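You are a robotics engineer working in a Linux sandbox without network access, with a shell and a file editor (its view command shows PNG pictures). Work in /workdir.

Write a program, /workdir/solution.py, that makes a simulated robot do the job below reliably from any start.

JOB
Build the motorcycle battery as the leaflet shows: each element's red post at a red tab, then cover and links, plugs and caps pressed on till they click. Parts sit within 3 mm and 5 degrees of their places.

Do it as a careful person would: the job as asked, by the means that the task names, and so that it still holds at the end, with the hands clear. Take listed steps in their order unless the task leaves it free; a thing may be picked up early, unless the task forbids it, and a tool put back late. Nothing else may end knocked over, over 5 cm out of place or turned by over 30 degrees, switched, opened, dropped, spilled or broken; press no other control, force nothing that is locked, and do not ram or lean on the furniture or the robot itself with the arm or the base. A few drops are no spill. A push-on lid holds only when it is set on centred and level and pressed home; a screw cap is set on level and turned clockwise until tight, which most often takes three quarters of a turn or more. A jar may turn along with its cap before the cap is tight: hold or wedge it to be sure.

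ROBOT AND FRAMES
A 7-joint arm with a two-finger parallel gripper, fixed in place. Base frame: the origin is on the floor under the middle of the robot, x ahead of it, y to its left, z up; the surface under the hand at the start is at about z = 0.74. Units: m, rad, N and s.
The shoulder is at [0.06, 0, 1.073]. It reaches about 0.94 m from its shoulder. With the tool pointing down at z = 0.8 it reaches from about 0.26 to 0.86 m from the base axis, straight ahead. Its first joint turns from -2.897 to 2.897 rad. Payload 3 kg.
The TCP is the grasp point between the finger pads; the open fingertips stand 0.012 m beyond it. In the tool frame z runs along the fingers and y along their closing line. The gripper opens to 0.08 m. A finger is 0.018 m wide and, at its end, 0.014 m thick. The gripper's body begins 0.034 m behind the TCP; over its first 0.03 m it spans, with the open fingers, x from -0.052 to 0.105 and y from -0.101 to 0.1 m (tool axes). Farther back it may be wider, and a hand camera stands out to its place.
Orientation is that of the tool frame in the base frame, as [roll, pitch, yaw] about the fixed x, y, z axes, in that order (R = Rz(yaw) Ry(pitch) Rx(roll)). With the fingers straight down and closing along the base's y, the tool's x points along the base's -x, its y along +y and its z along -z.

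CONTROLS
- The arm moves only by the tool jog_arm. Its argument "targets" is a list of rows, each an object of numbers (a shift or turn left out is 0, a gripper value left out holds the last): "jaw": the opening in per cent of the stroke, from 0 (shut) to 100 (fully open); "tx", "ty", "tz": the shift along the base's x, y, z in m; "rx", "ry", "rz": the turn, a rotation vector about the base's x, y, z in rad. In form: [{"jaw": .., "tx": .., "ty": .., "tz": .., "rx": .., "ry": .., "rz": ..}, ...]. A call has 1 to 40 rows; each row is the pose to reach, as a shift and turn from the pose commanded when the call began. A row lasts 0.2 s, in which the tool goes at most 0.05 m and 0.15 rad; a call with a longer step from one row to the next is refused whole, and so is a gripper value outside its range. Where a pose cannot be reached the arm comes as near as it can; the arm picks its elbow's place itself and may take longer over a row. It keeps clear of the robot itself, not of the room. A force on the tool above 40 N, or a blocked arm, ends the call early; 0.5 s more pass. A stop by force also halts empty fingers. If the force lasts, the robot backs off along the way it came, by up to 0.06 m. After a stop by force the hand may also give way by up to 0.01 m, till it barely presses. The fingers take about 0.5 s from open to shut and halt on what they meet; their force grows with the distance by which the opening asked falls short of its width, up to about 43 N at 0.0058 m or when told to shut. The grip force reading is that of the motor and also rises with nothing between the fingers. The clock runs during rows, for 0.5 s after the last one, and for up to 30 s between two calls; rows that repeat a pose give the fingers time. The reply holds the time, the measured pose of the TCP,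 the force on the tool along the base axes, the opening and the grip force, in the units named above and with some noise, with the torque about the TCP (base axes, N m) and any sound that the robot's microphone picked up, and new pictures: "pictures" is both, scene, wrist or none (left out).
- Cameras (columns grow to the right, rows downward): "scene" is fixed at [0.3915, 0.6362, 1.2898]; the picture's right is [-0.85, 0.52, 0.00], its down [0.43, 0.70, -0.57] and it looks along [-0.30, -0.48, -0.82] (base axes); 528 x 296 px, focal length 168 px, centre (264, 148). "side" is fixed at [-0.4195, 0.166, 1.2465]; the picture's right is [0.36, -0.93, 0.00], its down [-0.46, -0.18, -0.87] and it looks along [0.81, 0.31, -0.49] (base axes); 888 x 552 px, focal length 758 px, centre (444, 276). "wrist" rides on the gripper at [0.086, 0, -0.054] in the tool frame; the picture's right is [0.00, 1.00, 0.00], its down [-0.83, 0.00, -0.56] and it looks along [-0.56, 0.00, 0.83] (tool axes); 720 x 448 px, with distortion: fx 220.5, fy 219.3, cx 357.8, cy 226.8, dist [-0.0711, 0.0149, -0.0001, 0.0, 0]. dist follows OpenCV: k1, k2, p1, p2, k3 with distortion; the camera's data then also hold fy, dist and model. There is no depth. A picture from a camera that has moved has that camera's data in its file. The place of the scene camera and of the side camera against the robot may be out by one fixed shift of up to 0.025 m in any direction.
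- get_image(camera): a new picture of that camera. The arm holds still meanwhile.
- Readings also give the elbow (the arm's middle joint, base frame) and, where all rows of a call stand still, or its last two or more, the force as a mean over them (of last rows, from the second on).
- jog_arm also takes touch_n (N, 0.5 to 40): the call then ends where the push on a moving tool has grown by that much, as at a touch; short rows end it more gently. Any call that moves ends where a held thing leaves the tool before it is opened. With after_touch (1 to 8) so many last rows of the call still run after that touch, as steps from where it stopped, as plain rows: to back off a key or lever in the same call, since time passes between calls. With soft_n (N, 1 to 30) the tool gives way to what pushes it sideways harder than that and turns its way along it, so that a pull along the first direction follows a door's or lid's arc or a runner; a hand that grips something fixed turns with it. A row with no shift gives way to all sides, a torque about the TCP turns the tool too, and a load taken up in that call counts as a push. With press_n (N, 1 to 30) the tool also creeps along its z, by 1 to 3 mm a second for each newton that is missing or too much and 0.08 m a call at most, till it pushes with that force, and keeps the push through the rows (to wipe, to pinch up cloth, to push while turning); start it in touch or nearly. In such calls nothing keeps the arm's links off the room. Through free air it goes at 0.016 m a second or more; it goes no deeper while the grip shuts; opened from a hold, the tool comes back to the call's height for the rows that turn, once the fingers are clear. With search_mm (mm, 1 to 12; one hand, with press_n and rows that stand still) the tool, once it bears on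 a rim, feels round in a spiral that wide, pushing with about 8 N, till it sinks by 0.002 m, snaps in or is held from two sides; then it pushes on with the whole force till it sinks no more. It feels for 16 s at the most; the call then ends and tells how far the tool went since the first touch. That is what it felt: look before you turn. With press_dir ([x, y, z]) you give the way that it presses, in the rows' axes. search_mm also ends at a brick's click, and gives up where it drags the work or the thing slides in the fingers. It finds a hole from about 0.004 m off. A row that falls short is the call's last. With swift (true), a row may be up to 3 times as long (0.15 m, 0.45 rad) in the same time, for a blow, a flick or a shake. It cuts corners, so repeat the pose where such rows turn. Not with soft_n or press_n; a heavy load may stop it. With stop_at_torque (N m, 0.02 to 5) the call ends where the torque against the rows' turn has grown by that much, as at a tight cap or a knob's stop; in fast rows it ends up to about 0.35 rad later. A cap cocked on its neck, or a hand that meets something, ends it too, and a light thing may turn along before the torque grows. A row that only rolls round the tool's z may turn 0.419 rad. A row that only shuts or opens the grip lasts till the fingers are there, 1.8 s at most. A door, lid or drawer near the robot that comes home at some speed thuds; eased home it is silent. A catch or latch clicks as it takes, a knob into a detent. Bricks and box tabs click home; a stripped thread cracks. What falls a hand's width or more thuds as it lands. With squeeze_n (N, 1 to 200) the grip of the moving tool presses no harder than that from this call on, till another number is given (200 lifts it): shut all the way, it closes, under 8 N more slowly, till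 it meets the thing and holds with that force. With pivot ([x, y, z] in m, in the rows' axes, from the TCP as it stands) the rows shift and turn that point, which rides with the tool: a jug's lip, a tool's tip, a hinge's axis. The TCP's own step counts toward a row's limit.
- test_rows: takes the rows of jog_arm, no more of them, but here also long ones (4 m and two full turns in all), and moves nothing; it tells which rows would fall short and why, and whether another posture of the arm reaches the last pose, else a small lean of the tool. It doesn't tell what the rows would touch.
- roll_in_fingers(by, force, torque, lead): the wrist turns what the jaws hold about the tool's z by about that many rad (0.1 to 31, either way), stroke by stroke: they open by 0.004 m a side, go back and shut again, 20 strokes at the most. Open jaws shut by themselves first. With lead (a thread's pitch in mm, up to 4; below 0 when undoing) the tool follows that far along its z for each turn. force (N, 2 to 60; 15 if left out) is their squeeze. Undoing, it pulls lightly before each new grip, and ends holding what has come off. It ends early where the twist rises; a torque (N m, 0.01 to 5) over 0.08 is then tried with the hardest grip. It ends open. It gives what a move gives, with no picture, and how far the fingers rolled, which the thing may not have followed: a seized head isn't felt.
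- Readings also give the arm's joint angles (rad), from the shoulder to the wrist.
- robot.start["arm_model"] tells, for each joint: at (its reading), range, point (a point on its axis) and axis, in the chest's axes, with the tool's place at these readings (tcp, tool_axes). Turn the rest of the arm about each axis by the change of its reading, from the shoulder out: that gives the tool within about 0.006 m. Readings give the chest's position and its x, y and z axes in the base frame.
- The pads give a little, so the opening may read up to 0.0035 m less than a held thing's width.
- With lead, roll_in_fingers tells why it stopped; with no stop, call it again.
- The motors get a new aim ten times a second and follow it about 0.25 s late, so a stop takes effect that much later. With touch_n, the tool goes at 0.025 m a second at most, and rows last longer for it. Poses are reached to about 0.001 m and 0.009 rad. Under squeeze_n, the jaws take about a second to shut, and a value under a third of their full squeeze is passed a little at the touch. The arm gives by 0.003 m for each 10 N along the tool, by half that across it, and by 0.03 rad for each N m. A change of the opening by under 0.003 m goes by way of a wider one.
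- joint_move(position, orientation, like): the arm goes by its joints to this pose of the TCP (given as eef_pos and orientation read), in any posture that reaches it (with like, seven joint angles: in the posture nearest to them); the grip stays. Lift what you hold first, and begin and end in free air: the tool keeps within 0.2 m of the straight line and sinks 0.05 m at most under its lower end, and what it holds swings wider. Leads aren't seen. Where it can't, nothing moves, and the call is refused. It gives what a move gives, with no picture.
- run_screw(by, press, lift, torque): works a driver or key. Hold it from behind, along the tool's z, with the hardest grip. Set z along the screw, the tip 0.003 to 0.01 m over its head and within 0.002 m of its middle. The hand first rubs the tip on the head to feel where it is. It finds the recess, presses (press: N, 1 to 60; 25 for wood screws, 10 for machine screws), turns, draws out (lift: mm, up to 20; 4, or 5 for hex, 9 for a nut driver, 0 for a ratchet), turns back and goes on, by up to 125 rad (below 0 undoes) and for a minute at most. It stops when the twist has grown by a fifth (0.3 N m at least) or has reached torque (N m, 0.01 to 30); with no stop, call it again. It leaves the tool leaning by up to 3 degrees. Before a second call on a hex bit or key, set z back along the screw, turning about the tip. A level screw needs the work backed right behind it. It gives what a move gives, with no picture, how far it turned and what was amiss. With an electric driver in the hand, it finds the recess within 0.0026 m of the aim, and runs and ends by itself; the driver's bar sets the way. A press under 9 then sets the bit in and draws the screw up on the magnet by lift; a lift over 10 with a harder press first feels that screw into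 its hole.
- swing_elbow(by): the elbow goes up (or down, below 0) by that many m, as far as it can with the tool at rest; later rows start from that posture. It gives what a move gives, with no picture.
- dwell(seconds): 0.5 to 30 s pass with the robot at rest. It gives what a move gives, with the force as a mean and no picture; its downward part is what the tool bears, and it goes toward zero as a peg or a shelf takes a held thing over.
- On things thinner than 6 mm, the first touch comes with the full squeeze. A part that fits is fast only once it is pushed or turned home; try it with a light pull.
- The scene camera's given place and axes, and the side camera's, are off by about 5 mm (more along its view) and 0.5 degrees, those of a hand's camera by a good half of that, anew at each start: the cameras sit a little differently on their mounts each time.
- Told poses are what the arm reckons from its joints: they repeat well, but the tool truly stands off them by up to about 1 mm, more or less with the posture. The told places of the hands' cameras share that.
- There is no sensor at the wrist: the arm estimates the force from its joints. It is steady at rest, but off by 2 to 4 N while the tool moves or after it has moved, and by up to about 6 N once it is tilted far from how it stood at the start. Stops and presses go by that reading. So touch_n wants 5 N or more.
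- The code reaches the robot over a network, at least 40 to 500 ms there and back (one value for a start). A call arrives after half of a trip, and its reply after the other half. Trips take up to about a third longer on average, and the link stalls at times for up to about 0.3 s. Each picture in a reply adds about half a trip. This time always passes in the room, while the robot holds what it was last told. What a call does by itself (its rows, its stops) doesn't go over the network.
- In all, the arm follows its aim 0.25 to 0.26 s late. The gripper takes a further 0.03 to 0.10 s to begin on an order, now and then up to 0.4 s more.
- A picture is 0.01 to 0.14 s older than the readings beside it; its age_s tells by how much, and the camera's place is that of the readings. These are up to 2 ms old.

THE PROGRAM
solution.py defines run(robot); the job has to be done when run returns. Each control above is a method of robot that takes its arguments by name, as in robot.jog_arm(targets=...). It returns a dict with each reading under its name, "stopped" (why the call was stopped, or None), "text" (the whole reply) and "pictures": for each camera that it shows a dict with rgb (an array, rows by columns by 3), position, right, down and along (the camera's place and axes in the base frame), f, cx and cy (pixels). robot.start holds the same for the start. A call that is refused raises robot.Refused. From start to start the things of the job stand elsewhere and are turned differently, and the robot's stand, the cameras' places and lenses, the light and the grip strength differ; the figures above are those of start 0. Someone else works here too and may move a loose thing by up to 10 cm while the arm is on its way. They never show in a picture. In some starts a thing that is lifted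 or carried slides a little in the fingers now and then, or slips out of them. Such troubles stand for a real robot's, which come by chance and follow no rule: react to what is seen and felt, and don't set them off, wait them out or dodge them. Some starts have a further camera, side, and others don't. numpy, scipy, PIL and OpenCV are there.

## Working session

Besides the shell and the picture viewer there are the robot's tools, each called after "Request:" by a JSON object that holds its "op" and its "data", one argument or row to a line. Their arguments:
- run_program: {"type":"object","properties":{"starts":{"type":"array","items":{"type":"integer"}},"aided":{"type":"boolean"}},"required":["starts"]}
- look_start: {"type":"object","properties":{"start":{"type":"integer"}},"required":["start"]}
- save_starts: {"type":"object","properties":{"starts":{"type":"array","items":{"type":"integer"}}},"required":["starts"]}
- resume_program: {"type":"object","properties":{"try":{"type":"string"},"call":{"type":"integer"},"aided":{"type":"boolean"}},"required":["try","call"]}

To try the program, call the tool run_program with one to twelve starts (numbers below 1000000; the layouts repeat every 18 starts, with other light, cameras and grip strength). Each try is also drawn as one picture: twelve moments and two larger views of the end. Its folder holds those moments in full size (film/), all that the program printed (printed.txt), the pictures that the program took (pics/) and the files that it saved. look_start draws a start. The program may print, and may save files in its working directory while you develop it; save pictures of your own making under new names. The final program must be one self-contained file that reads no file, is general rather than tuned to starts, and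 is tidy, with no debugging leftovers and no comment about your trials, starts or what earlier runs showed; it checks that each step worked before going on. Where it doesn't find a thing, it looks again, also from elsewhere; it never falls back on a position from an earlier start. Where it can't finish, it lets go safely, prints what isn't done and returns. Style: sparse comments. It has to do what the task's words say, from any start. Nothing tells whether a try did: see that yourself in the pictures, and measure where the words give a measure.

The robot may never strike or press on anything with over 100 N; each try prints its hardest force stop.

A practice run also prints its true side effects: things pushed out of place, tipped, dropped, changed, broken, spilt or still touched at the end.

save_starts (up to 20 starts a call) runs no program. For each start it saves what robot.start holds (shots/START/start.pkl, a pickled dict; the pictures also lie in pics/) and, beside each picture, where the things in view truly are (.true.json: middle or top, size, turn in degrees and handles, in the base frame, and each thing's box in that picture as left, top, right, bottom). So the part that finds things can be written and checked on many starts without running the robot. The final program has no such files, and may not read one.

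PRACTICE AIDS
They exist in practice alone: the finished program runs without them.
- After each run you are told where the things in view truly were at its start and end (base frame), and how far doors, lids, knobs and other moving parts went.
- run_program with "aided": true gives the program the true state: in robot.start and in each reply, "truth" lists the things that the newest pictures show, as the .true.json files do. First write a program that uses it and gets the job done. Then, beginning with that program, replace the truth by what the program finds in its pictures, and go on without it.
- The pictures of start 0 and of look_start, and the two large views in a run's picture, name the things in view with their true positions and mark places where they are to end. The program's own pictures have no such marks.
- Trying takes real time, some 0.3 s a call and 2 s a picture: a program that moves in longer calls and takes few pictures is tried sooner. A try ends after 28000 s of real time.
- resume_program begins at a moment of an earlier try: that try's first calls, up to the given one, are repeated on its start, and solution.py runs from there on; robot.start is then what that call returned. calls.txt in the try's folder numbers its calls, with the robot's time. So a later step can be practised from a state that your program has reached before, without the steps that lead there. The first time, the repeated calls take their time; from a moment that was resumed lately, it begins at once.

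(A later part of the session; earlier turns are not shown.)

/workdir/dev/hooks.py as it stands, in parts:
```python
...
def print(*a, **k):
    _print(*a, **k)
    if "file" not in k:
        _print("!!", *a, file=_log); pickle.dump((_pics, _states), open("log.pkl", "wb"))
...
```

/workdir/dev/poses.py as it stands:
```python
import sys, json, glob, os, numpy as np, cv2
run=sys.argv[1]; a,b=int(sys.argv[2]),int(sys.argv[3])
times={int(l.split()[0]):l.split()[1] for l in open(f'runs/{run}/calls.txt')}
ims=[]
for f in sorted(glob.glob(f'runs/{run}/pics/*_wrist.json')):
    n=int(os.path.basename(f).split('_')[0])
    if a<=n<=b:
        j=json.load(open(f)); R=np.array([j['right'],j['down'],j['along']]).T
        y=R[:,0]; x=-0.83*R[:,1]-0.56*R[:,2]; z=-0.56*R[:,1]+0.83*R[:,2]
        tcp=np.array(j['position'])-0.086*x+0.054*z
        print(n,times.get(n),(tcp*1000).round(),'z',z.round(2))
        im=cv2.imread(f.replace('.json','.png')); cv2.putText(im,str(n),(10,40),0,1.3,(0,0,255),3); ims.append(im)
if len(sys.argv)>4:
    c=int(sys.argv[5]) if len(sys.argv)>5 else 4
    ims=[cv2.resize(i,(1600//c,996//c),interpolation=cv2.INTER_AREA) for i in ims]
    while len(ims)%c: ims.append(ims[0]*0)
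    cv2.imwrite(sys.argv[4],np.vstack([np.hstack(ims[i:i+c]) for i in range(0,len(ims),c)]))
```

```bash
cd /workdir && python3 dev/poses.py 028_start58 400 450 /tmp/a.png 3 >/dev/null; sed -n 400,440p runs/028_start58/calls.txt | tr '\n' ';'
```

```text
400 986.6 s jog_arm;401 987.9 s test_rows;402 990.9 s jog_arm;403 992.4 s test_rows;404 995.3 s jog_arm;405 998.1 s test_rows;406 1001.4 s jog_arm;407 1003.0 s test_rows;408 1004.8 s jog_arm;409 1010.3 s jog_arm;410 1011.5 s test_rows;411 1013.1 s jog_arm;412 1015.8 s jog_arm;413 1017.5 s test_rows;414 1019.9 s jog_arm;415 1021.5 s test_rows;416 1024.6 s jog_arm;417 1026.2 s test_rows;418 1029.7 s jog_arm;419 1030.8 s test_rows;420 1032.3 s jog_arm;421 1034.6 s jog_arm;422 1035.6 s test_rows;423 1037.6 s jog_arm;424 1040.1 s jog_arm;425 1042.2 s test_rows;426 1043.6 s jog_arm;427 1045.6 s test_rows;428 1048.8 s jog_arm;429 1051.7 s test_rows;430 1053.3 s jog_arm;431 1055.8 s jog_arm;432 1057.2 s test_rows;433 1060.8 s jog_arm;434 1062.4 s test_rows;435 1064.3 s jog_arm;436 1067.5 s jog_arm;437 1070.3 s test_rows;438 1071.9 s jog_arm;439 1076.0 s jog_arm;440 1077.4 s test_rows;
```

View /tmp/a.png

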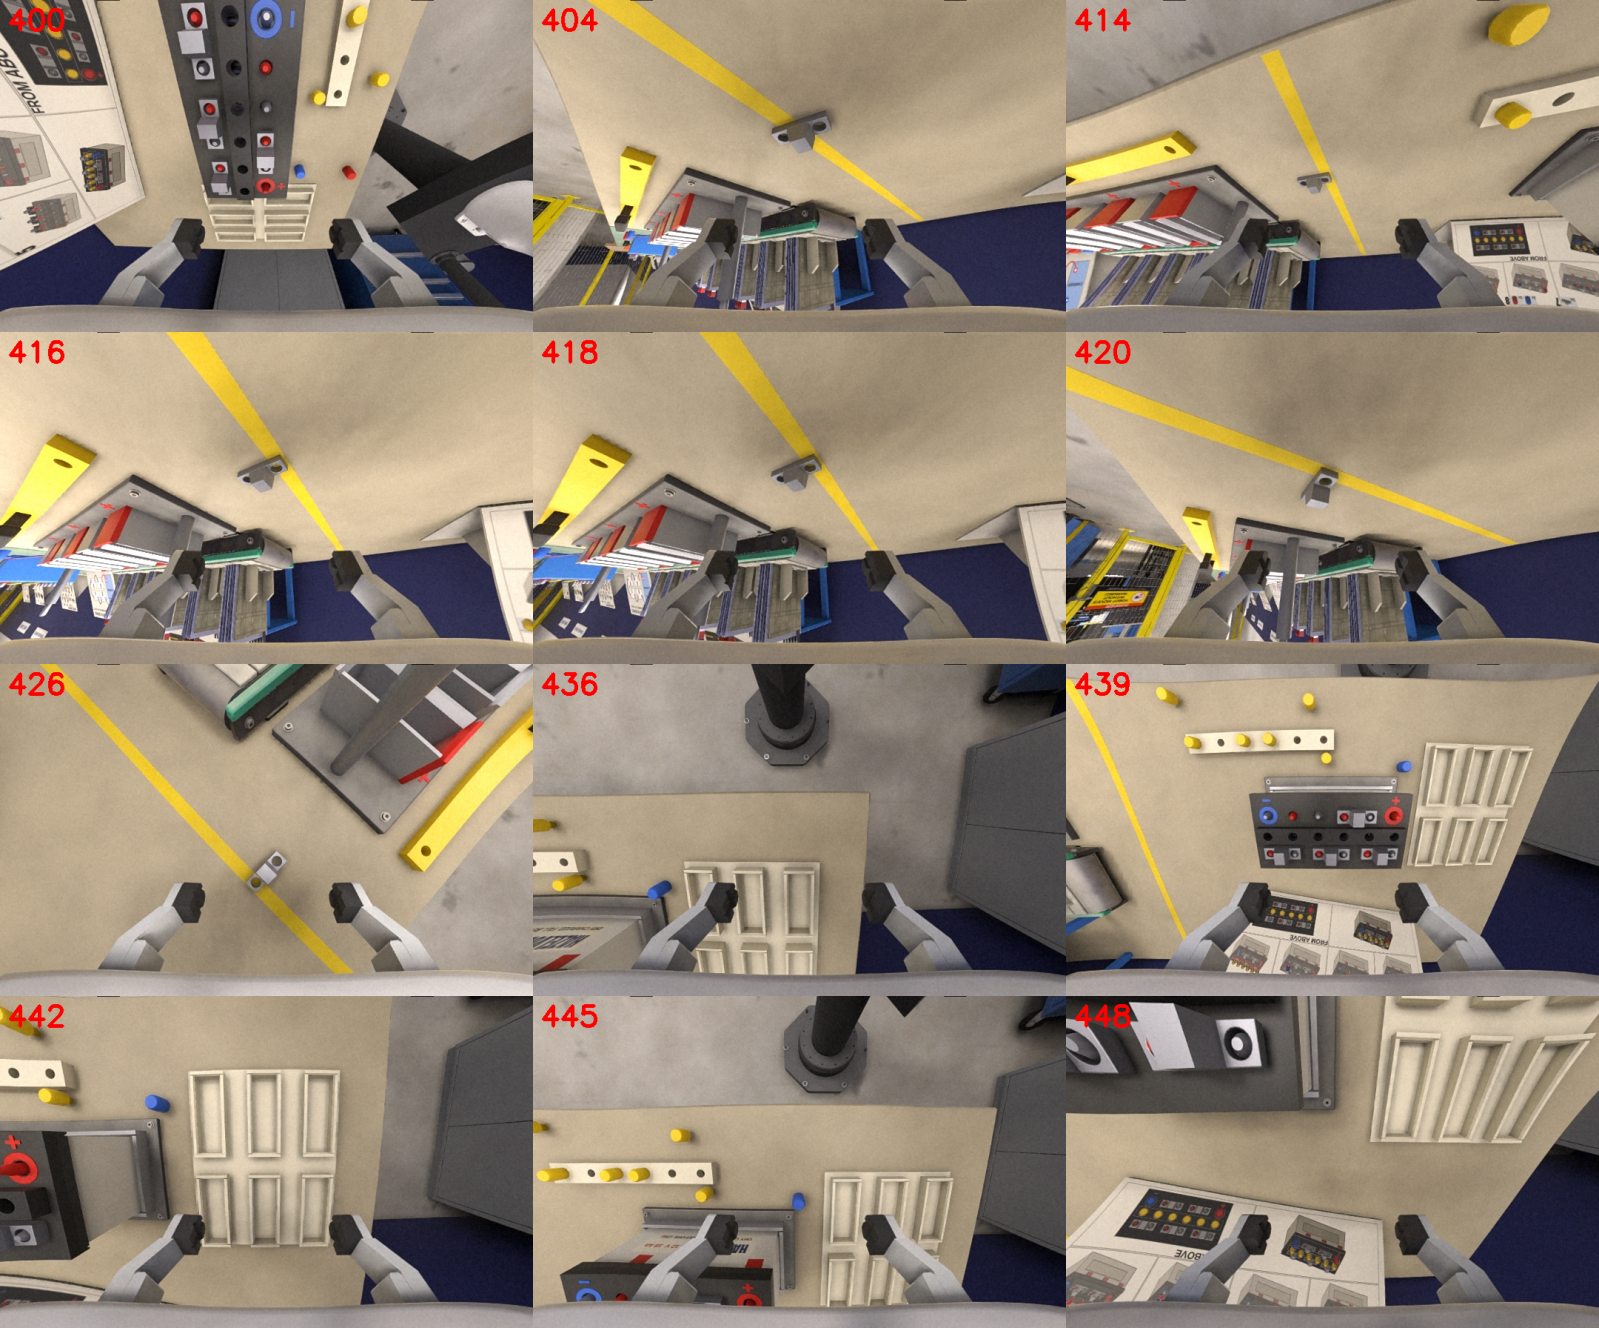

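```bash
cd /workdir && python3 dev/poses.py 028_start60 120 200 /tmp/a.png 4; sed -n 130,175p runs/028_start60/calls.txt | tr '\n' ';'
```

```text
125 294.9 [302. 563. 984.] z [-0. -0. -1.]
131 307.6 [347. 562. 945.] z [-0.03 -0.   -1.  ]
134 317.1 [131. 618. 913.] z [ 0. -0. -1.]
145 345.2 [458. 562. 973.] z [ 0.   -0.01 -1.  ]
150 358.2 [412. 562. 945.] z [ 0.02 -0.01 -1.  ]
155 372.1 [521. 635. 850.] z [ 0.15  0.08 -0.99]
164 393.1 [594. 584. 871.] z [ 0.07  0.25 -0.97]
168 403.4 [522. 634. 850.] z [ 0.16  0.04 -0.99]
177 429.2 [595. 584. 871.] z [ 0.07  0.25 -0.97]
180 438.4 [520. 635. 850.] z [ 0.16  0.04 -0.99]
189 460.3 [596. 585. 872.] z [ 0.06  0.25 -0.97]
193 470.1 [521. 637. 849.] z [ 0.14  0.09 -0.99]
130 307.1 s jog_arm;131 307.6 s test_rows;132 309.6 s jog_arm;133 314.5 s jog_arm;134 317.1 s test_rows;135 317.5 s test_rows;136 323.4 s jog_arm;137 326.5 s test_rows;138 326.9 s test_rows;139 329.1 s jog_arm;140 334.3 s jog_arm;141 335.4 s jog_arm;142 335.9 s test_rows;143 337.9 s jog_arm;144 342.8 s jog_arm;145 345.2 s test_rows;146 345.6 s test_rows;147 351.5 s jog_arm;148 355.0 s test_rows;149 355.3 s test_rows;150 358.2 s jog_arm;151 363.2 s jog_arm;152 364.3 s jog_arm;153 364.8 s test_rows;154 366.9 s jog_arm;155 372.1 s jog_arm;156 374.7 s test_rows;157 375.1 s test_rows;158 381.3 s jog_arm;159 383.9 s test_rows;160 384.2 s test_rows;161 386.5 s jog_arm;162 391.5 s jog_arm;163 392.6 s jog_arm;164 393.1 s test_rows;165 395.1 s jog_arm;166 400.4 s jog_arm;167 403.0 s test_rows;168 403.4 s test_rows;169 409.6 s jog_arm;170 412.5 s test_rows;171 412.9 s test_rows;172 415.2 s jog_arm;173 420.2 s jog_arm;174 421.3 s jog_arm;175 421.9 s test_rows;
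```

View /tmp/a.png

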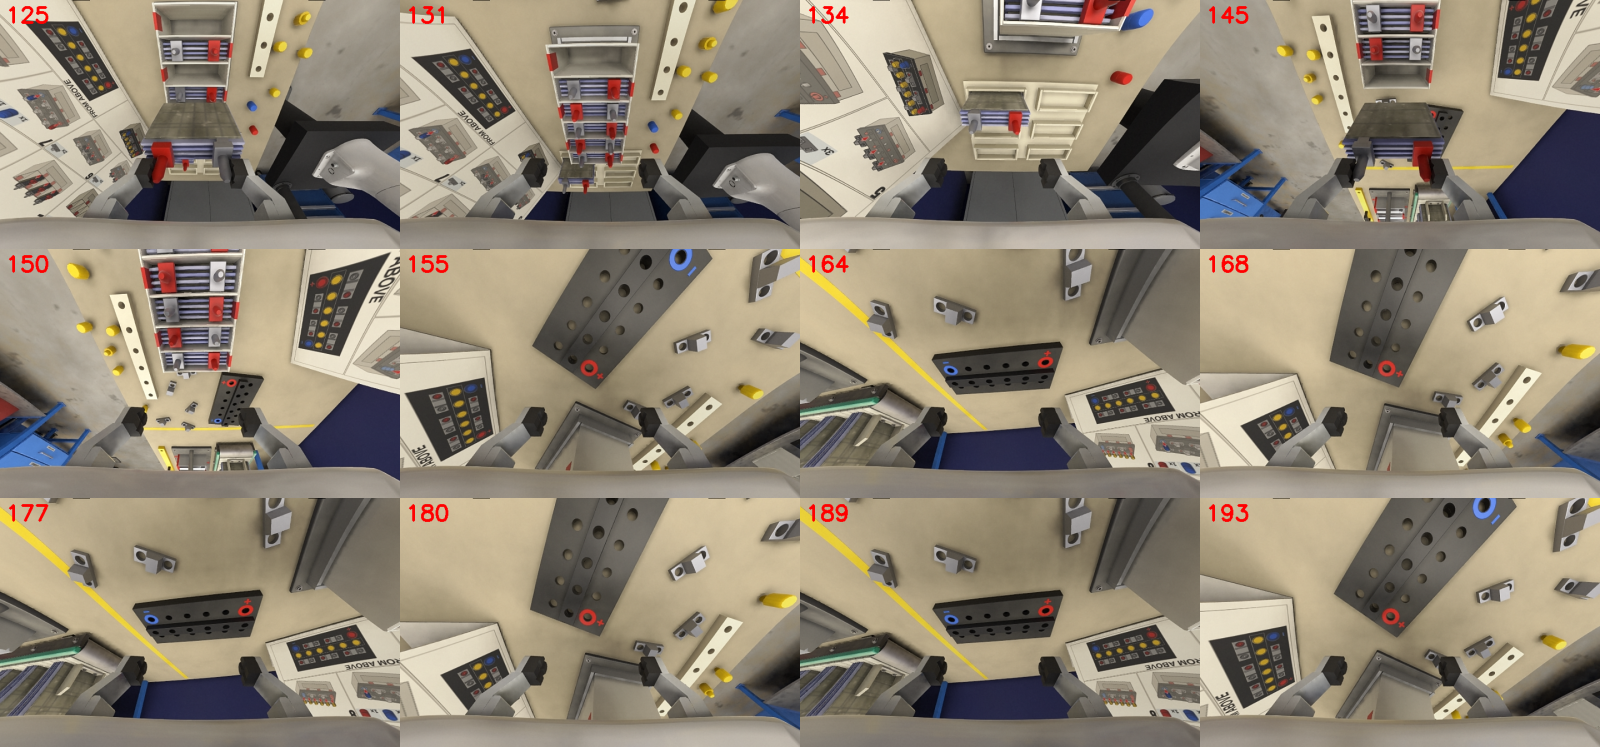

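```bash
cd /workdir && python3 dev/poses.py 028_start65 240 400 | head -60; python3 - <<'EOF'
import cv2, glob, numpy as np
fs=sorted(glob.glob('/workdir/runs/028_start65/film/*')); print(fs)
EOF
```

```text
242 562.7 [381. 589. 965.] z [-0.09  0.   -1.  ]
245 571.0 [718. 413. 847.] z [ 0.07  0.16 -0.99]
253 589.8 [447. 590. 912.] z [-0.18  0.   -0.99]
258 599.1 [447. 590. 965.] z [-0.17  0.   -0.99]
262 605.4 [791. 410. 838.] z [ 0.22  0.26 -0.94]
271 633.0 [780. 339. 860.] z [ 0.07  0.25 -0.97]
276 642.2 [547. 545. 837.] z [-0.16 -0.08 -0.98]
287 669.0 [720. 398. 823.] z [-0.06  0.64 -0.77]
298 693.3 [718. 375. 891.] z [ 0.   -0.08 -1.  ]
301 698.5 [720. 407. 845.] z [-0.    0.09 -1.  ]
308 719.2 [346. 539. 910.] z [-0.09  0.   -1.  ]
314 730.3 [348. 538. 963.] z [-0.09  0.   -1.  ]
316 734.8 [108. 574. 881.] z [-0.   -0.42 -0.91]
319 741.1 [247. 432. 901.] z [-0.   -0.42 -0.91]
321 748.7 [447. 431. 901.] z [-0.   -0.42 -0.91]
323 755.5 [669. 416. 882.] z [ 0.07 -0.24 -0.97]
325 763.5 [719. 456. 861.] z [ 0.13  0.22 -0.97]
329 774.4 [605. 560. 889.] z [ 0.02  0.09 -1.  ]
331 778.6 [810. 348. 856.] z [ 0.31  0.3  -0.9 ]
334 785.6 [126. 563. 881.] z [-0.39 -0.14 -0.91]
337 792.9 [267. 422. 908.] z [-0.4  -0.14 -0.91]
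339 796.5 [467. 422. 909.] z [-0.4  -0.14 -0.91]
341 801.5 [639. 414. 880.] z [-0.07 -0.03 -1.  ]
344 814.7 [687. 498. 860.] z [ 0.25  0.09 -0.97]
347 819.7 [575. 582. 883.] z [ 0.08  0.06 -1.  ]
350 826.0 [789. 386. 857.] z [ 0.4   0.14 -0.91]
353 832.8 [ 93. 559. 881.] z [ 0.4  -0.15 -0.91]
356 837.9 [232. 418. 886.] z [ 0.4  -0.15 -0.91]
359 844.0 [433. 417. 899.] z [ 0.39 -0.15 -0.91]
363 858.5 [652. 427. 882.] z [ 0.39 -0.15 -0.91]
365 862.1 [742. 516. 882.] z [ 0.41  0.07 -0.91]
367 864.9 [603. 607. 881.] z [ 0.42  0.07 -0.91]
369 868.9 [824. 337. 857.] z [ 0.25  0.34 -0.91]
372 874.8 [802. 264. 861.] z [ 0.07  0.25 -0.97]
376 882.2 [108. 573. 882.] z [-0.   -0.42 -0.91]
379 895.1 [247. 432. 902.] z [ 0.   -0.42 -0.91]
381 902.5 [448. 431. 901.] z [-0.   -0.42 -0.91]
383 910.2 [669. 416. 882.] z [ 0.07 -0.25 -0.97]
385 913.4 [719. 456. 860.] z [ 0.13  0.23 -0.97]
388 919.9 [604. 560. 889.] z [ 0.03  0.09 -1.  ]
390 925.0 [811. 348. 857.] z [ 0.3   0.3  -0.91]
394 933.3 [127. 563. 882.] z [-0.39 -0.14 -0.91]
397 940.3 [266. 422. 908.] z [-0.4  -0.14 -0.91]
399 947.5 [466. 421. 909.] z [-0.39 -0.14 -0.91]
['/workdir/runs/028_start65/film/00_0s.png', '/workdir/runs/028_start65/film/01_59s.png', '/workdir/runs/028_start65/film/02_101s.png', '/workdir/runs/028_start65/film/03_168s.png', '/workdir/runs/028_start65/film/04_271s.png', '/workdir/runs/028_start65/film/05_426s.png', '/workdir/runs/028_start65/film/06_590s.png', '/workdir/runs/028_start65/film/07_807s.png', '/workdir/runs/028_start65/film/08_996s.png', '/workdir/runs/028_start65/film/09_1227s.png', '/workdir/runs/028_start65/film/10_1439s.png', '/workdir/runs/028_start65/film/11_1728s.png']
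```

```bash
cd /workdir && python3 dev/poses.py 028_start65 244 331 /tmp/a.png 4 >/dev/null; sed -n 258,275p runs/028_start65/calls.txt | tr '\n' ';'
```

```text
258 599.1 s test_rows;259 599.4 s test_rows;260 601.7 s jog_arm;261 603.7 s jog_arm;262 605.4 s jog_arm;263 607.9 s jog_arm;264 612.3 s jog_arm;265 614.3 s jog_arm;266 617.8 s jog_arm;267 619.5 s jog_arm;268 621.2 s jog_arm;269 622.9 s jog_arm;270 627.5 s test_rows;271 633.0 s jog_arm;272 634.4 s test_rows;273 635.9 s jog_arm;274 638.5 s jog_arm;275 639.9 s test_rows;
```

View /tmp/a.png

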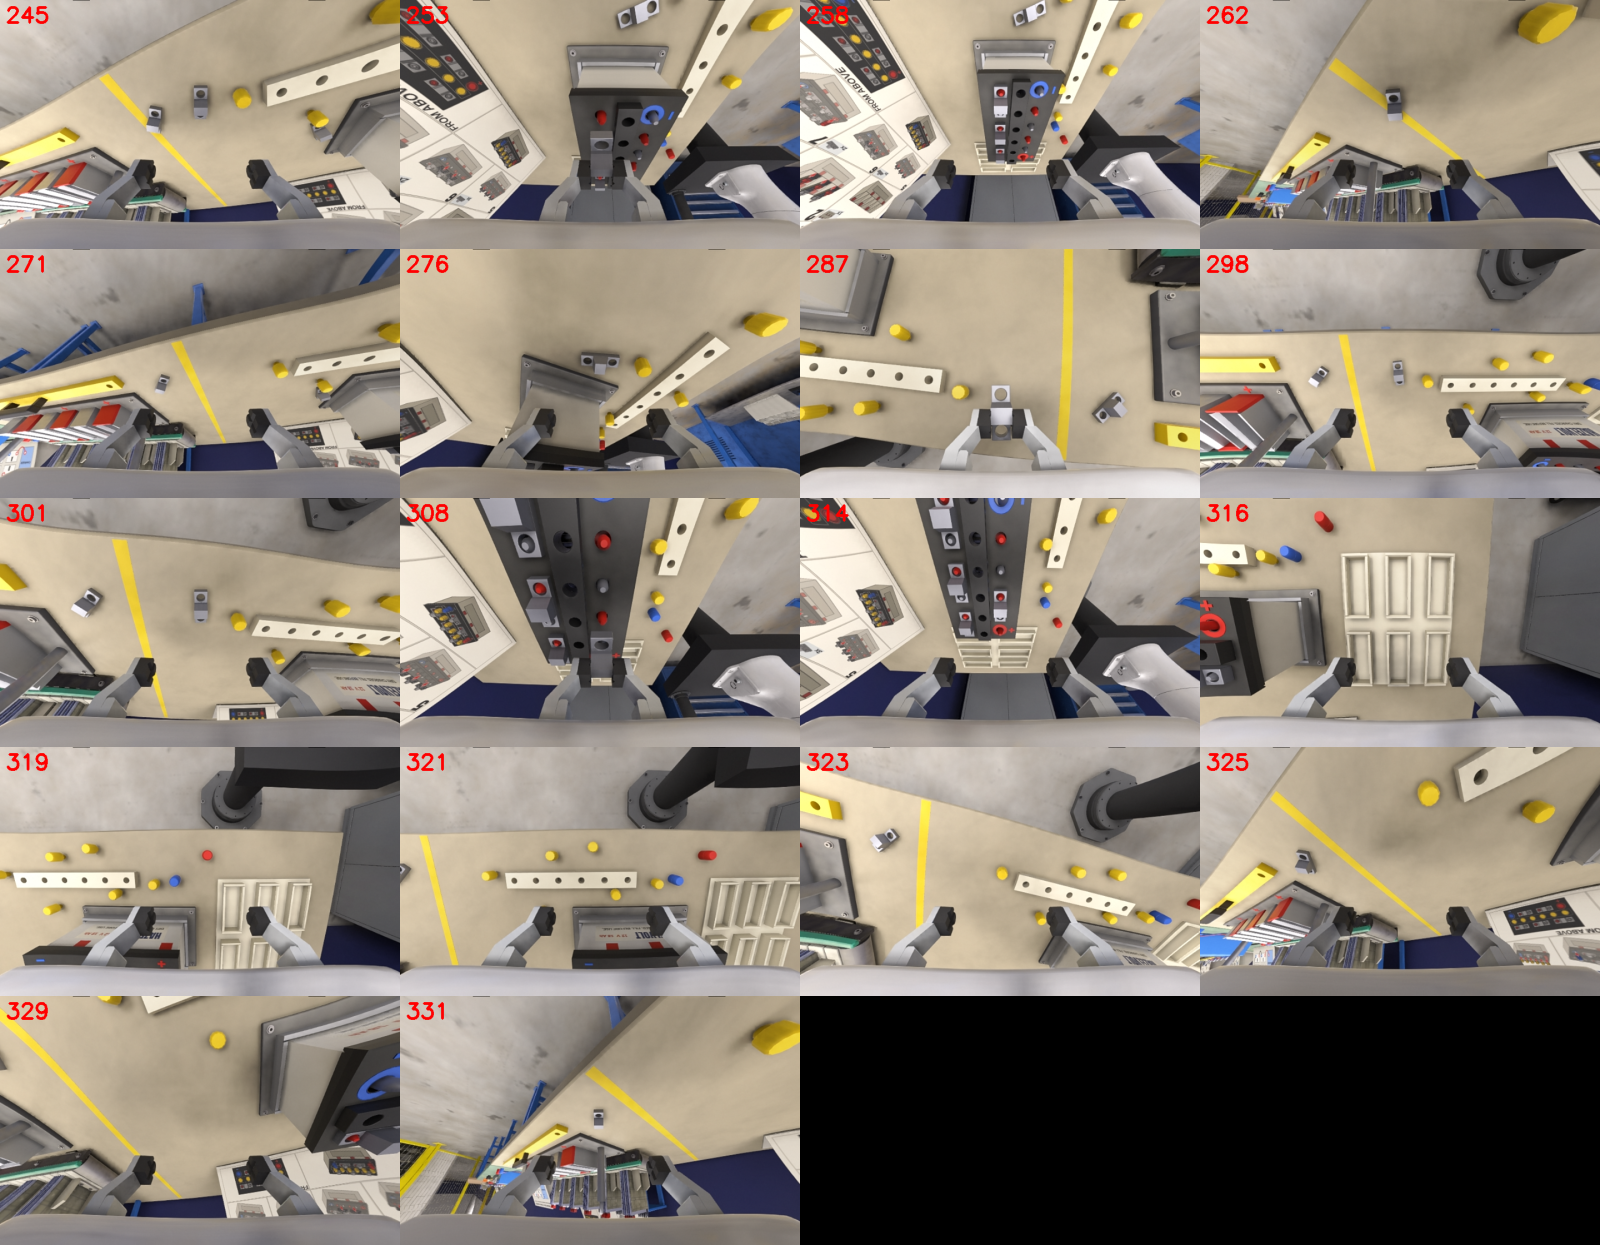

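```bash
cd /workdir && ls runs/028_start58/pics | tail -2; sed -n 355,400p runs/028_start58/calls.txt | tr '\n' ';'; ls runs/028_start58/film; ls runs/028_start58/pics | grep wrist.png | tr '\n' ' ' | sed 's/_wrist.png//g'
```

```text
597_wrist.json
597_wrist.png
355 866.5 s test_rows;356 868.8 s jog_arm;357 871.0 s jog_arm;358 872.9 s jog_arm;359 874.7 s jog_arm;360 875.2 s test_rows;361 877.2 s jog_arm;362 879.6 s jog_arm;363 881.8 s test_rows;364 884.6 s jog_arm;365 885.8 s test_rows;366 887.2 s jog_arm;367 888.5 s test_rows;368 891.6 s jog_arm;369 904.5 s test_rows;370 904.8 s test_rows;371 906.5 s jog_arm;372 912.2 s jog_arm;373 914.7 s jog_arm;374 920.6 s test_rows;375 920.9 s test_rows;376 923.2 s jog_arm;377 925.2 s jog_arm;378 927.1 s jog_arm;379 929.6 s jog_arm;380 934.9 s jog_arm;381 936.3 s jog_arm;382 936.9 s test_rows;383 944.6 s jog_arm;384 947.1 s test_rows;385 949.1 s jog_arm;386 952.5 s jog_arm;387 954.7 s test_rows;388 958.6 s jog_arm;389 960.5 s test_rows;390 962.1 s jog_arm;391 964.7 s jog_arm;392 967.4 s test_rows;393 969.0 s jog_arm;394 972.5 s jog_arm;395 974.1 s test_rows;396 976.0 s jog_arm;397 979.5 s jog_arm;398 982.5 s test_rows;399 984.1 s jog_arm;400 986.6 s jog_arm;00_0s.png
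01_50s.png
02_100s.png
03_145s.png
04_200s.png
05_320s.png
06_448s.png
07_696s.png
08_816s.png
09_955s.png
10_1183s.png
11_1317s.png
000 001 003 005 006 008 011 014 017 020 022 026 032 041 048 052 062 070 073 082 091 094 105 114 117 127 134 137 146 152 157 167 170 178 184 187 198 201 209 215 218 227 230 232 235 240 244 253 261 264 272 278 281 289 297 300 307 313 316 319 337 340 342 347 351 361 369 372 381 384 387 395 400 404 414 416 418 420 426 436 439 442 445 448 451 454 456 458 460 463 467 469 471 473 476 479 481 483 486 488 492 495 498 501 503 506 509 511 513 516 519 522 524 526 529 531 534 537 540 542 545 549 552 554 557 559 562 565 568 570 573 575 577 580 582 585 588 591 594 597 
```

```bash
cd /workdir && cp solution.py backup/solution_028.py && cat > solution.py <<'EOF'
import numpy as np
def show(l):
    print(l["time"], l["eef_pos"], l["orientation"], l["width"], l.get("joint angles"), l["stopped"], l.get("heard"))
    for t in l.get("truth", []):
        if "link" in str(t) or "cap" in str(t): print("   ", str(t)[:150])
def run(robot):
    print(robot.start["text"][:700])
    show(robot.start)
    show(robot.get_image(camera="scene"))
    show(robot.get_image(camera="wrist"))
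    show(robot.dwell(seconds=1))
    show(robot.get_image(camera="scene"))
EOF
```

```text
(no output)
```

Request:
{"op": "resume_program", "data": {
  "try": "028_start58",
  "call": 383,
  "aided": true
}}

```text
start 58: the program crashed; ended at 946 s after 1 calls; force stops 0; side effects: bat link4 on the floor; bat red cap on the floor; picture: runs/029_start58/film.png
truly, at the start (base frame, m): cell element middle [0.375, 0.46, 0.801], turned -45.0 degrees; cell element middle [0.424, 0.41, 0.801], turned -45.0 degrees; cell element middle [0.474, 0.361, 0.801], turned -45.0 degrees; cell element middle [0.467, 0.552, 0.801], turned -45.0 degrees; cell element middle [0.516, 0.502, 0.801], turned -45.0 degrees; cell element middle [0.566, 0.453, 0.801], turned -45.0 degrees; motorcycle battery cover middle [0.919, 0.134, 0.753], turned -45.0 degrees; cell link middle [0.749, 0.111, 0.751], turned -12.0 degrees; cell link middle [0.803, 0.089, 0.751], turned 45.0 degrees; cell link middle [0.826, 0.033, 0.751], turned 45.0 degrees; cell link middle [0.868, -0.054, 0.751], turned 32.0 degrees; cell link middle [0.916, -0.086, 0.751], turned -66.0 degrees; push-in vent plug middle [0.6, 0.193, 0.753], turned 17.0 degrees; push-in vent plug middle [0.558, 0.113, 0.753], turned 172.0 degrees; push-in vent plug middle [0.645, 0.104, 0.758], turned -45.0 degrees; push-in vent plug middle [0.677, 0.072, 0.758], turned -45.0 degrees
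truly, at the end (base frame, m): cell element middle [0.656, 0.285, 0.808], turned -45.0 degrees; cell element middle [0.703, 0.238, 0.808], turned -45.0 degrees; cell element middle [0.726, 0.214, 0.808], turned 135.0 degrees; cell element middle [0.609, 0.332, 0.808], turned -45.0 degrees; cell element middle [0.634, 0.307, 0.808], turned 135.0 degrees; cell element middle [0.679, 0.26, 0.808], turned 135.0 degrees; motorcycle battery cover middle [0.668, 0.272, 0.852], turned -45.0 degrees; cell link middle [0.734, 0.244, 0.865], turned -45.0 degrees; cell link middle [0.687, 0.291, 0.865], turned 134.0 degrees; cell link middle [0.64, 0.338, 0.865], turned 135.0 degrees; cell link middle [0.627, 0.278, 0.865], turned 135.0 degrees; cell link middle [1.706, -0.5, 0.011], turned 92.0 degrees; push-in vent plug middle [0.6, 0.193, 0.753], turned 17.0 degrees; push-in vent plug middle [0.558, 0.113, 0.753], turned 172.0 degrees; push-in vent plug middle [0.645, 0.104, 0.758], turned -45.0 degrees; push-in vent plug middle [0.677, 0.072, 0.758], turned -45.0 degrees
time: 944.6
eef_pos: [0.3167, 0.4007, 0.8844]
orientation: [-3.141, -0.438, -2.361]
wrist_force: [0.0, -2.0, 0.5]
wrist_torque: [0.33, 0.07, 0.17]
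width: 0.0799
grasp_force: 0.0
joint angles: [0.152, 0.445, 0.848, 2.14, -0.25, 1.152, 0.396]
elbow: [0.234, 0.0889, 1.335]
joints allow a turn about the tool's z of: [1.745, -4.538]
chest position: [0.0, 0.0001, 1.073]
chest axes: [[1.0, 0.0, 0.0], [0.0, 1.0, 0.0], [0.0, 0.0, 1.0]]
944.6 [0.3167, 0.4007, 0.8844] [-3.141, -0.438, -2.361] 0.0799 [0.152, 0.445, 0.848, 2.14, -0.25, 1.152, 0.396] None None
    {'name': 'cell link', 'centre': [0.734, 0.244, 0.865], 'size': [0.05, 0.017, 0.023], 'yaw': -45.0, 'tilt': 0, 'foot_top_z': [0.854, 0.877]}
    {'name': 'cell link', 'centre': [0.687, 0.291, 0.865], 'size': [0.05, 0.017, 0.023], 'yaw': 134.0, 'tilt': 0, 'foot_top_z': [0.854, 0.877]}
    {'name': 'cell link', 'centre': [0.64, 0.338, 0.865], 'size': [0.05, 0.017, 0.023], 'yaw': 135.0, 'tilt': 0, 'foot_top_z': [0.854, 0.877]}
    {'name': 'cell link', 'centre': [0.627, 0.278, 0.865], 'size': [0.05, 0.017, 0.023], 'yaw': 135.0, 'tilt': 0, 'foot_top_z': [0.854, 0.877]}
    {'name': 'cell link', 'centre': [1.706, -0.5, 0.011], 'size': [0.05, 0.017, 0.023], 'yaw': 92.0, 'tilt': 0, 'foot_top_z': [0.0, 0.023]}
Traceback (most recent call last):
  File "solution.py", line 9, in run
    show(robot.get_image(camera="scene"))
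    ~~~~^^^^^^^^^^^^^^^^^^^^^^^^^^^^^^^^^
  File "solution.py", line 3, in show
    print(l["time"], l["eef_pos"], l["orientation"], l["width"], l.get("joint angles"), l["stopped"], l.get("heard"))
          ~^^^^^^^^
KeyError: 'time'
```

Request:
{"op": "resume_program", "data": {
  "try": "028_start58",
  "call": 380,
  "aided": true
}}

```text
start 58: the program ran to its end; ended at 936 s after 2 calls; force stops 0; side effects: bat link4 on the floor; bat red cap on the floor; picture: runs/030_start58/film.png
truly, at the start (base frame, m): cell element middle [0.375, 0.46, 0.801], turned -45.0 degrees; cell element middle [0.424, 0.41, 0.801], turned -45.0 degrees; cell element middle [0.474, 0.361, 0.801], turned -45.0 degrees; cell element middle [0.467, 0.552, 0.801], turned -45.0 degrees; cell element middle [0.516, 0.502, 0.801], turned -45.0 degrees; cell element middle [0.566, 0.453, 0.801], turned -45.0 degrees; motorcycle battery cover middle [0.919, 0.134, 0.753], turned -45.0 degrees; cell link middle [0.749, 0.111, 0.751], turned -12.0 degrees; cell link middle [0.803, 0.089, 0.751], turned 45.0 degrees; cell link middle [0.826, 0.033, 0.751], turned 45.0 degrees; cell link middle [0.868, -0.054, 0.751], turned 32.0 degrees; cell link middle [0.916, -0.086, 0.751], turned -66.0 degrees; push-in vent plug middle [0.6, 0.193, 0.753], turned 17.0 degrees; push-in vent plug middle [0.558, 0.113, 0.753], turned 172.0 degrees; push-in vent plug middle [0.645, 0.104, 0.758], turned -45.0 degrees; push-in vent plug middle [0.677, 0.072, 0.758], turned -45.0 degrees
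truly, at the end (base frame, m): cell element middle [0.656, 0.285, 0.808], turned -45.0 degrees; cell element middle [0.703, 0.238, 0.808], turned -45.0 degrees; cell element middle [0.726, 0.214, 0.808], turned 135.0 degrees; cell element middle [0.609, 0.332, 0.808], turned -45.0 degrees; cell element middle [0.634, 0.307, 0.808], turned 135.0 degrees; cell element middle [0.679, 0.26, 0.808], turned 135.0 degrees; motorcycle battery cover middle [0.668, 0.272, 0.852], turned -45.0 degrees; cell link middle [0.734, 0.244, 0.865], turned -45.0 degrees; cell link middle [0.687, 0.291, 0.865], turned 134.0 degrees; cell link middle [0.64, 0.338, 0.865], turned 135.0 degrees; cell link middle [0.627, 0.278, 0.865], turned 135.0 degrees; cell link middle [1.706, -0.497, 0.013], turned 92.0 degrees; push-in vent plug middle [0.6, 0.193, 0.753], turned 17.0 degrees; push-in vent plug middle [0.558, 0.113, 0.753], turned 172.0 degrees; push-in vent plug middle [0.645, 0.104, 0.758], turned -45.0 degrees; push-in vent plug middle [0.677, 0.072, 0.758], turned -45.0 degrees
time: 934.9
eef_pos: [0.3041, 0.3854, 0.9352]
orientation: [3.137, -0.693, -0.002]
wrist_force: [-0.2, -1.4, 0.3]
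wrist_torque: [0.28, 0.07, 0.08]
width: 0.0
grasp_force: 33.8
joint angles: [-0.082, -0.215, 1.201, 2.63, -1.019, 0.504, -1.103]
elbow: [0.028, 0.0799, 1.388]
joints allow a turn about the tool's z of: [3.142, -2.618]
chest position: [-0.0002, -0.0001, 1.073]
chest axes: [[1.0, 0.0001, 0.0001], [-0.0001, 1.0, 0.0002], [-0.0001, -0.0002, 1.0]]
heard: thud, thud, thud
stopped in row 23: the held thing left the tool; the commanded pose is now the measured one
934.9 [0.3041, 0.3854, 0.9352] 0.0 stopped in row 23: the held thing left the tool; the commanded pose is now the measured one thud, thud, thud
    {'name': 'cell link', 'centre': [1.338, -0.361, 0.087], 'size': [0.05, 0.017, 0.023], 'yaw': 162.0, 'tilt': 152, 'foot_top_z': [0.068, 0.106]}
None None None None None
    {'name': 'cell link', 'centre': [1.849, -0.447, 0.084], 'size': [0.05, 0.017, 0.023], 'yaw': 49.0, 'tilt': 71, 'foot_top_z': [0.061, 0.107]}
None None None None None
    {'name': 'cell link', 'centre': [1.761, -0.486, 0.037], 'size': [0.05, 0.017, 0.023], 'yaw': -130.0, 'tilt': 37, 'foot_top_z': [0.011, 0.062]}
```

```bash
cd /workdir && cp backup/solution_028.py solution.py; cat dev/tp.py; for r in runs/0*_start{6,24,42}; do echo == $r; grep -n "plan cover" $r/trace.txt 2>/dev/null | cut -c1-190; done; echo; grep -h "plan cover" runs/02[56]*/trace.txt | grep haul | cut -c1-170
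```

```text
exec(open('/workdir/dev/lg.py').read())
class A:
    pose=pose((.4,.4,1))@pointing(90)
    def can_reach(s,*g): return True
def tp(W,T):
    L=inverse(W.bench)@T
    return "%s h%.0f t%.0f" % ((L[:3, 3] * 1000).round(0), bearing(L[:3, 1]) - 90, np.degrees(np.arcsin(-L[2, 0])))
np.set_printoptions(suppress=True,precision=1,linewidth=200)
SEATS={s.name:s for s in leaflet_order()}
def target(W,seat): return (W.cover.pose if seat.kind.cue else W.case)@seat.place
== runs/008_start6
== runs/010_start6
== runs/011_start6
147:   plan cover [282.1  97.5  13. ] up1 cost18.9 pick [216.8 106.6  31. ] h-8 t40 place [-65.8  -0.2 129.9] h0 t40 True cpu0.5
150:   plan cover [282.9  96.9  13. ] up1 cost18.9 pick [217.6 106.4  31. ] h-8 t40 place [-65.8  -0.2 129.9] h0 t40 True cpu0.3
156:   plan cover [282.   97.6  13. ] up1 cost19.1 pick [216.6 106.9  31. ] h-8 t40 place [-65.8  -0.2 129.9] h0 t40 True cpu0.2
159:   plan cover [283.1  97.   13. ] up1 cost18.9 pick [217.8 106.4  31. ] h-8 t40 place [-65.8  -0.2 129.9] h0 t40 True cpu0.2
165:   plan cover [282.4  97.6  13. ] up1 cost19.1 pick [217.1 106.9  31. ] h-8 t40 place [-65.8  -0.2 129.9] h0 t40 True cpu0.2
168:   plan cover [282.6  96.9  13. ] up1 cost18.9 pick [217.3 106.3  31. ] h-8 t40 place [-65.8  -0.2 129.9] h0 t40 True cpu0.2
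174:   plan cover [282.   97.6  13. ] up1 cost19.1 pick [216.7 106.9  31. ] h-8 t40 place [-65.8  -0.2 129.9] h0 t40 True cpu0.2
177:   plan cover [282.5  96.9  13. ] up1 cost18.9 pick [217.2 106.3  31. ] h-8 t40 place [-65.8  -0.2 129.9] h0 t40 True cpu0.2
183:   plan cover [282.8  98.2  13. ] up1 cost19.1 pick [217.4 107.4  31. ] h-8 t40 place [-65.8  -0.2 129.9] h0 t40 True cpu0.2
186:   plan cover [283.   96.8  13. ] up1 cost18.9 pick [217.6 106.3  31. ] h-8 t40 place [-65.8  -0.2 129.9] h0 t40 True cpu0.2
192:   plan cover [282.2  97.6  13. ] up1 cost19.0 pick [216.9 106.8  31. ] h-8 t40 place [-65.8  -0.2 129.9] h0 t40 True cpu0.2
195:   plan cover [282.7  97.2  13. ] up1 cost18.9 pick [217.4 106.6  31. ] h-8 t40 place [-65.8  -0.2 129.9] h0 t40 True cpu0.2
201:   plan cover [282.1  97.6  13. ] up1 cost19.1 pick [216.8 106.8  31. ] h-8 t40 place [-65.8  -0.2 129.9] h0 t40 True cpu0.2
204:   plan cover [282.7  96.7  13. ] up1 cost18.8 pick [217.3 106.1  31. ] h-8 t40 place [-65.8  -0.2 129.9] h0 t40 True cpu0.3
== runs/013_start6
143:   plan cover [281.9  99.   13. ] up1 cost14.0 pick [222.7  65.8  26.6] h82 t15 place [215.9  26.4  26.6] h82 t15 False cpu0.7
146:   plan cover [281.9  99.2  13. ] up1 cost14.0 pick [222.7  66.1  26.6] h82 t15 place [215.9  26.6  26.6] h82 t15 False cpu0.5
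== runs/016_start6
140:   plan cover [281.7  99.8  13. ] up1 cost12.5 pick [190.6  74.5  28.4] h-150 t-10 place [173.9  38.2  28.4] h-150 t-10 haul cpu0.8
144:   plan cover [281.9  99.5  13. ] up1 cost12.4 pick [190.8  74.3  28.4] h-150 t-10 place [174.1  37.9  28.4] h-150 t-10 haul cpu1.0
152:   plan cover [265.5  63.2  13. ] up1 cost6.7 pick [200.1  72.3  28. ] h-188 t0 place [-66.   -0.1 126.6] h-180 t0 seat cpu0.3
155:   plan cover [265.1  62.7  13. ] up1 cost6.4 pick [199.7  71.9  28. ] h-188 t0 place [-66.   -0.1 126.6] h-180 t0 seat cpu0.3
== runs/023_start24
146:   plan cover [281.5  99.6  13. ] up1 cost11.9 pick [190.4  74.2  28.4] h-150 t-10 place [173.7  37.8  28.4] h-150 t-10 haul cpu1.1
150:   plan cover [281.7  99.9  13. ] up1 cost12.0 pick [190.6  74.6  28.4] h-150 t-10 place [174.   38.2  28.4] h-150 t-10 haul cpu0.7
157:   plan cover [281.5  99.9  13. ] up1 cost11.9 pick [190.4  74.6  28.4] h-150 t-10 place [173.7  38.2  28.4] h-150 t-10 haul cpu0.7
160:   plan cover [281.4 100.1  13. ] up1 cost12.0 pick [190.3  74.8  28.4] h-150 t-10 place [173.7  38.4  28.4] h-150 t-10 haul cpu0.9
167:   plan cover [281.5 100.1  13. ] up1 cost11.9 pick [190.5  74.5  28.4] h-150 t-10 place [173.8  38.2  28.4] h-150 t-10 haul cpu0.6
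170:   plan cover [282.  100.2  13. ] up1 cost12.0 pick [190.9  74.8  28.4] h-150 t-10 place [174.3  38.4  28.4] h-150 t-10 haul cpu0.7
178:   plan cover [265.2  65.1  13. ] up1 cost6.3 pick [199.8  74.   29.5] h-188 t-5 place [-65.8   0.2 128.6] h-180 t-5 seat cpu0.2
181:   plan cover [265.2  64.9  13. ] up1 cost6.0 pick [199.8  73.9  29.5] h-188 t-5 place [-65.8   0.2 128.6] h-180 t-5 seat cpu0.3
== runs/024_start24
144:   plan cover [281.5  99.1  13. ] up1 cost12.3 pick [190.5  73.5  28.4] h-150 t-10 place [173.7  37.1  28.4] h-150 t-10 haul cpu1.1
148:   plan cover [281.8  99.4  13. ] up1 cost12.4 pick [190.7  74.   28.4] h-150 t-10 place [173.9  37.7  28.4] h-150 t-10 haul cpu0.8
155:   plan cover [281.6  99.2  13. ] up1 cost12.4 pick [190.5  73.9  28.4] h-150 t-10 place [173.8  37.6  28.4] h-150 t-10 haul cpu0.9
158:   plan cover [281.7 100.   13. ] up1 cost12.4 pick [190.6  74.7  28.4] h-150 t-10 place [173.9  38.4  28.4] h-150 t-10 haul cpu0.9
165:   plan cover [281.9  99.1  13. ] up1 cost12.4 pick [190.8  73.7  28.4] h-150 t-10 place [174.   37.4  28.4] h-150 t-10 haul cpu0.7
168:   plan cover [282.1 100.2  13. ] up1 cost12.5 pick [191.   74.8  28.4] h-150 t-10 place [174.3  38.5  28.4] h-150 t-10 haul cpu0.9
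176:   plan cover [265.   64.1  13. ] up1 cost6.7 pick [199.6  73.2  28. ] h-188 t0 place [-66.2  -0.1 127.2] h-180 t0 seat cpu0.3
179:   plan cover [265.7  64.5  13. ] up1 cost6.5 pick [200.3  73.5  28. ] h-188 t0 place [-66.2  -0.1 127.2] h-180 t0 seat cpu0.3
== runs/025_start42
142:   plan cover [281.7 100.3  13. ] up1 cost14.0 pick [190.6  74.8  28.4] h-150 t-10 place [174.1  38.4  28.4] h-150 t-10 haul cpu0.8
146:   plan cover [281.4 100.7  13. ] up1 cost14.0 pick [190.3  75.3  28.4] h-150 t-10 place [173.7  38.9  28.4] h-150 t-10 haul cpu0.7
153:   plan cover [342.7  67.   13. ] up1 cost40.0 pick [249.1  41.   28.9] h60 t15 place [221.4  12.2  28.9] h60 t15 haul cpu0.8
156:   plan cover [342.3  67.   13. ] up1 cost40.0 pick [248.8  41.   28.9] h60 t15 place [221.   12.2  28.9] h60 t15 haul cpu0.7
164:   plan cover [314.8  41.8  13. ] up1 cost9.1 pick [249.   47.4  29.5] h-185 t-5 place [-66.4  -0.1 128.3] h-180 t-5 seat cpu0.2
167:   plan cover [314.5  42.3  13. ] up1 cost8.9 pick [248.8  47.9  29.5] h-185 t-5 place [-66.4  -0.1 128.3] h-180 t-5 seat cpu0.3

   plan cover [281.7 100.3  13. ] up1 cost14.0 pick [190.6  74.8  28.4] h-150 t-10 place [174.1  38.4  28.4] h-150 t-10 haul cpu0.8
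   plan cover [281.4 100.7  13. ] up1 cost14.0 pick [190.3  75.3  28.4] h-150 t-10 place [173.7  38.9  28.4] h-150 t-10 haul cpu0.7
   plan cover [342.7  67.   13. ] up1 cost40.0 pick [249.1  41.   28.9] h60 t15 place [221.4  12.2  28.9] h60 t15 haul cpu0.8
   plan cover [342.3  67.   13. ] up1 cost40.0 pick [248.8  41.   28.9] h60 t15 place [221.   12.2  28.9] h60 t15 haul cpu0.7
   plan cover [301.2 105.8  13. ] up1 cost10.9 pick [203.3  94.7  28.4] h75 t10 place [224.4  28.   28.4] h75 t10 haul cpu1.0
   plan cover [300.5 106.   13. ] up1 cost10.6 pick [202.5  95.3  28.4] h75 t10 place [154.8  80.3  28.4] h75 t10 haul cpu0.6
   plan cover [300.4 106.8  13. ] up1 cost10.8 pick [204.1  95.4  28.4] h60 t10 place [185.7  59.9  28.4] h60 t10 haul cpu0.6
   plan cover [300.9 106.5  13. ] up1 cost10.8 pick [204.6  95.1  28.4] h60 t10 place [186.1  59.6  28.4] h60 t10 haul cpu0.6
   plan cover [274.9  78.8  13. ] up1 cost14.4 pick [189.4  38.6  28.4] h-165 t-10 place [171.7  14.4  28.4] h-165 t-10 haul cpu1.2
   plan cover [275.2  79.5  13. ] up1 cost14.5 pick [189.1  40.9  28.4] h-150 t-10 place [171.3  16.7  28.4] h-150 t-10 haul cpu0.6
   plan cover [276.4 167.9  13. ] up1 cost14.7 pick [217.2 161.   29.4] h61 t20 place [209.5  91.4  29.4] h61 t20 haul cpu0.9
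   plan cover [273.1 168.8  13. ] up1 cost43.3 pick [213.8 162.4  29.4] h61 t20 place [188.6  97.1  29.4] h61 t20 haul cpu0.7
   plan cover [314.1 123.1  13. ] up1 cost12.1 pick [228.   81.8  28.4] h61 t10 place [215.5  23.1  28.4] h61 t10 haul cpu1.1
   plan cover [312.6 123.   13. ] up1 cost12.1 pick [226.3  82.1  28.4] h61 t10 place [213.9  23.4  28.4] h61 t10 haul cpu0.6
   plan cover [312.6 123.9  13. ] up1 cost12.1 pick [226.2  83.   28.4] h61 t10 place [213.9  24.3  28.4] h61 t10 haul cpu0.7
   plan cover [312.4 123.2  13. ] up1 cost12.1 pick [226.1  82.3  28.4] h61 t10 place [213.7  23.6  28.4] h61 t10 haul cpu0.8
   plan cover [274.5  94.3  13. ] up1 cost39.7 pick [193.3  46.3  28.4] h-150 t-10 place [175.3  10.6  28.4] h-150 t-10 haul cpu0.7
   plan cover [274.1  94.   13. ] up1 cost40.0 pick [192.9  46.   28.4] h-150 t-10 place [184.8   6.8  28.4] h-150 t-10 haul cpu0.7
   plan cover [273.8  94.   13. ] up1 cost40.0 pick [192.6  46.   28.4] h-150 t-10 place [184.4   6.8  28.4] h-150 t-10 haul cpu0.7
   plan cover [273.7  93.8  13. ] up1 cost39.9 pick [192.6  45.6  28.4] h-150 t-10 place [184.4   6.5  28.4] h-150 t-10 haul cpu0.9
   plan cover [252.6  77.6  13. ] up1 cost13.0 pick [169.2  33.9  27.7] h-180 t-5 place [162.8 -15.7  27.7] h-180 t-5 haul cpu1.0
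   plan cover [253.1  78.7  13. ] up1 cost12.6 pick [169.9  34.8  27.7] h-180 t-5 place [162.1 -24.7  27.7] h-180 t-5 haul cpu0.6
   plan cover [252.7  77.8  13. ] up1 cost12.7 pick [169.5  33.8  27.7] h-180 t-5 place [161.8 -25.7  27.7] h-180 t-5 haul cpu0.7
   plan cover [253.2  78.7  13. ] up1 cost13.9 pick [169.   38.5  27.7] h-150 t-5 place [192.1 -16.9  27.7] h-150 t-5 haul cpu0.6
   plan cover [252.7  77.6  13. ] up1 cost12.7 pick [169.5  33.6  27.7] h-180 t-5 place [161.7 -25.9  27.7] h-180 t-5 haul cpu0.6
   plan cover [253.1  79.1  13. ] up1 cost13.9 pick [169.   38.9  27.7] h-150 t-5 place [192.1 -16.5  27.7] h-150 t-5 haul cpu0.6
   plan cover [340.6 108.9  13. ] up1 cost12.3 pick [273.8  41.2  28.4] h74 t10 place [277.5 -18.7  28.4] h74 t10 haul cpu1.2
   plan cover [340.7 109.2  13. ] up1 cost12.3 pick [274.   41.3  28.4] h74 t10 place [277.8 -18.5  28.4] h74 t10 haul cpu0.7
   plan cover [341.2 107.8  13. ] up1 cost12.3 pick [274.5  40.   28.4] h74 t10 place [278.2 -19.9  28.4] h74 t10 haul cpu0.7
   plan cover [340.8 109.   13. ] up1 cost12.3 pick [274.2  41.1  28.4] h74 t10 place [277.9 -18.7  28.4] h74 t10 haul cpu1.0
   plan cover [341.  108.5  13. ] up1 cost12.3 pick [274.3  40.7  28.4] h74 t10 place [278.  -19.2  28.4] h74 t10 haul cpu0.9
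   plan cover [341.  108.6  13. ] up1 cost12.3 pick [274.2  41.   28.4] h74 t10 place [277.9 -18.9  28.4] h74 t10 haul cpu1.0
```

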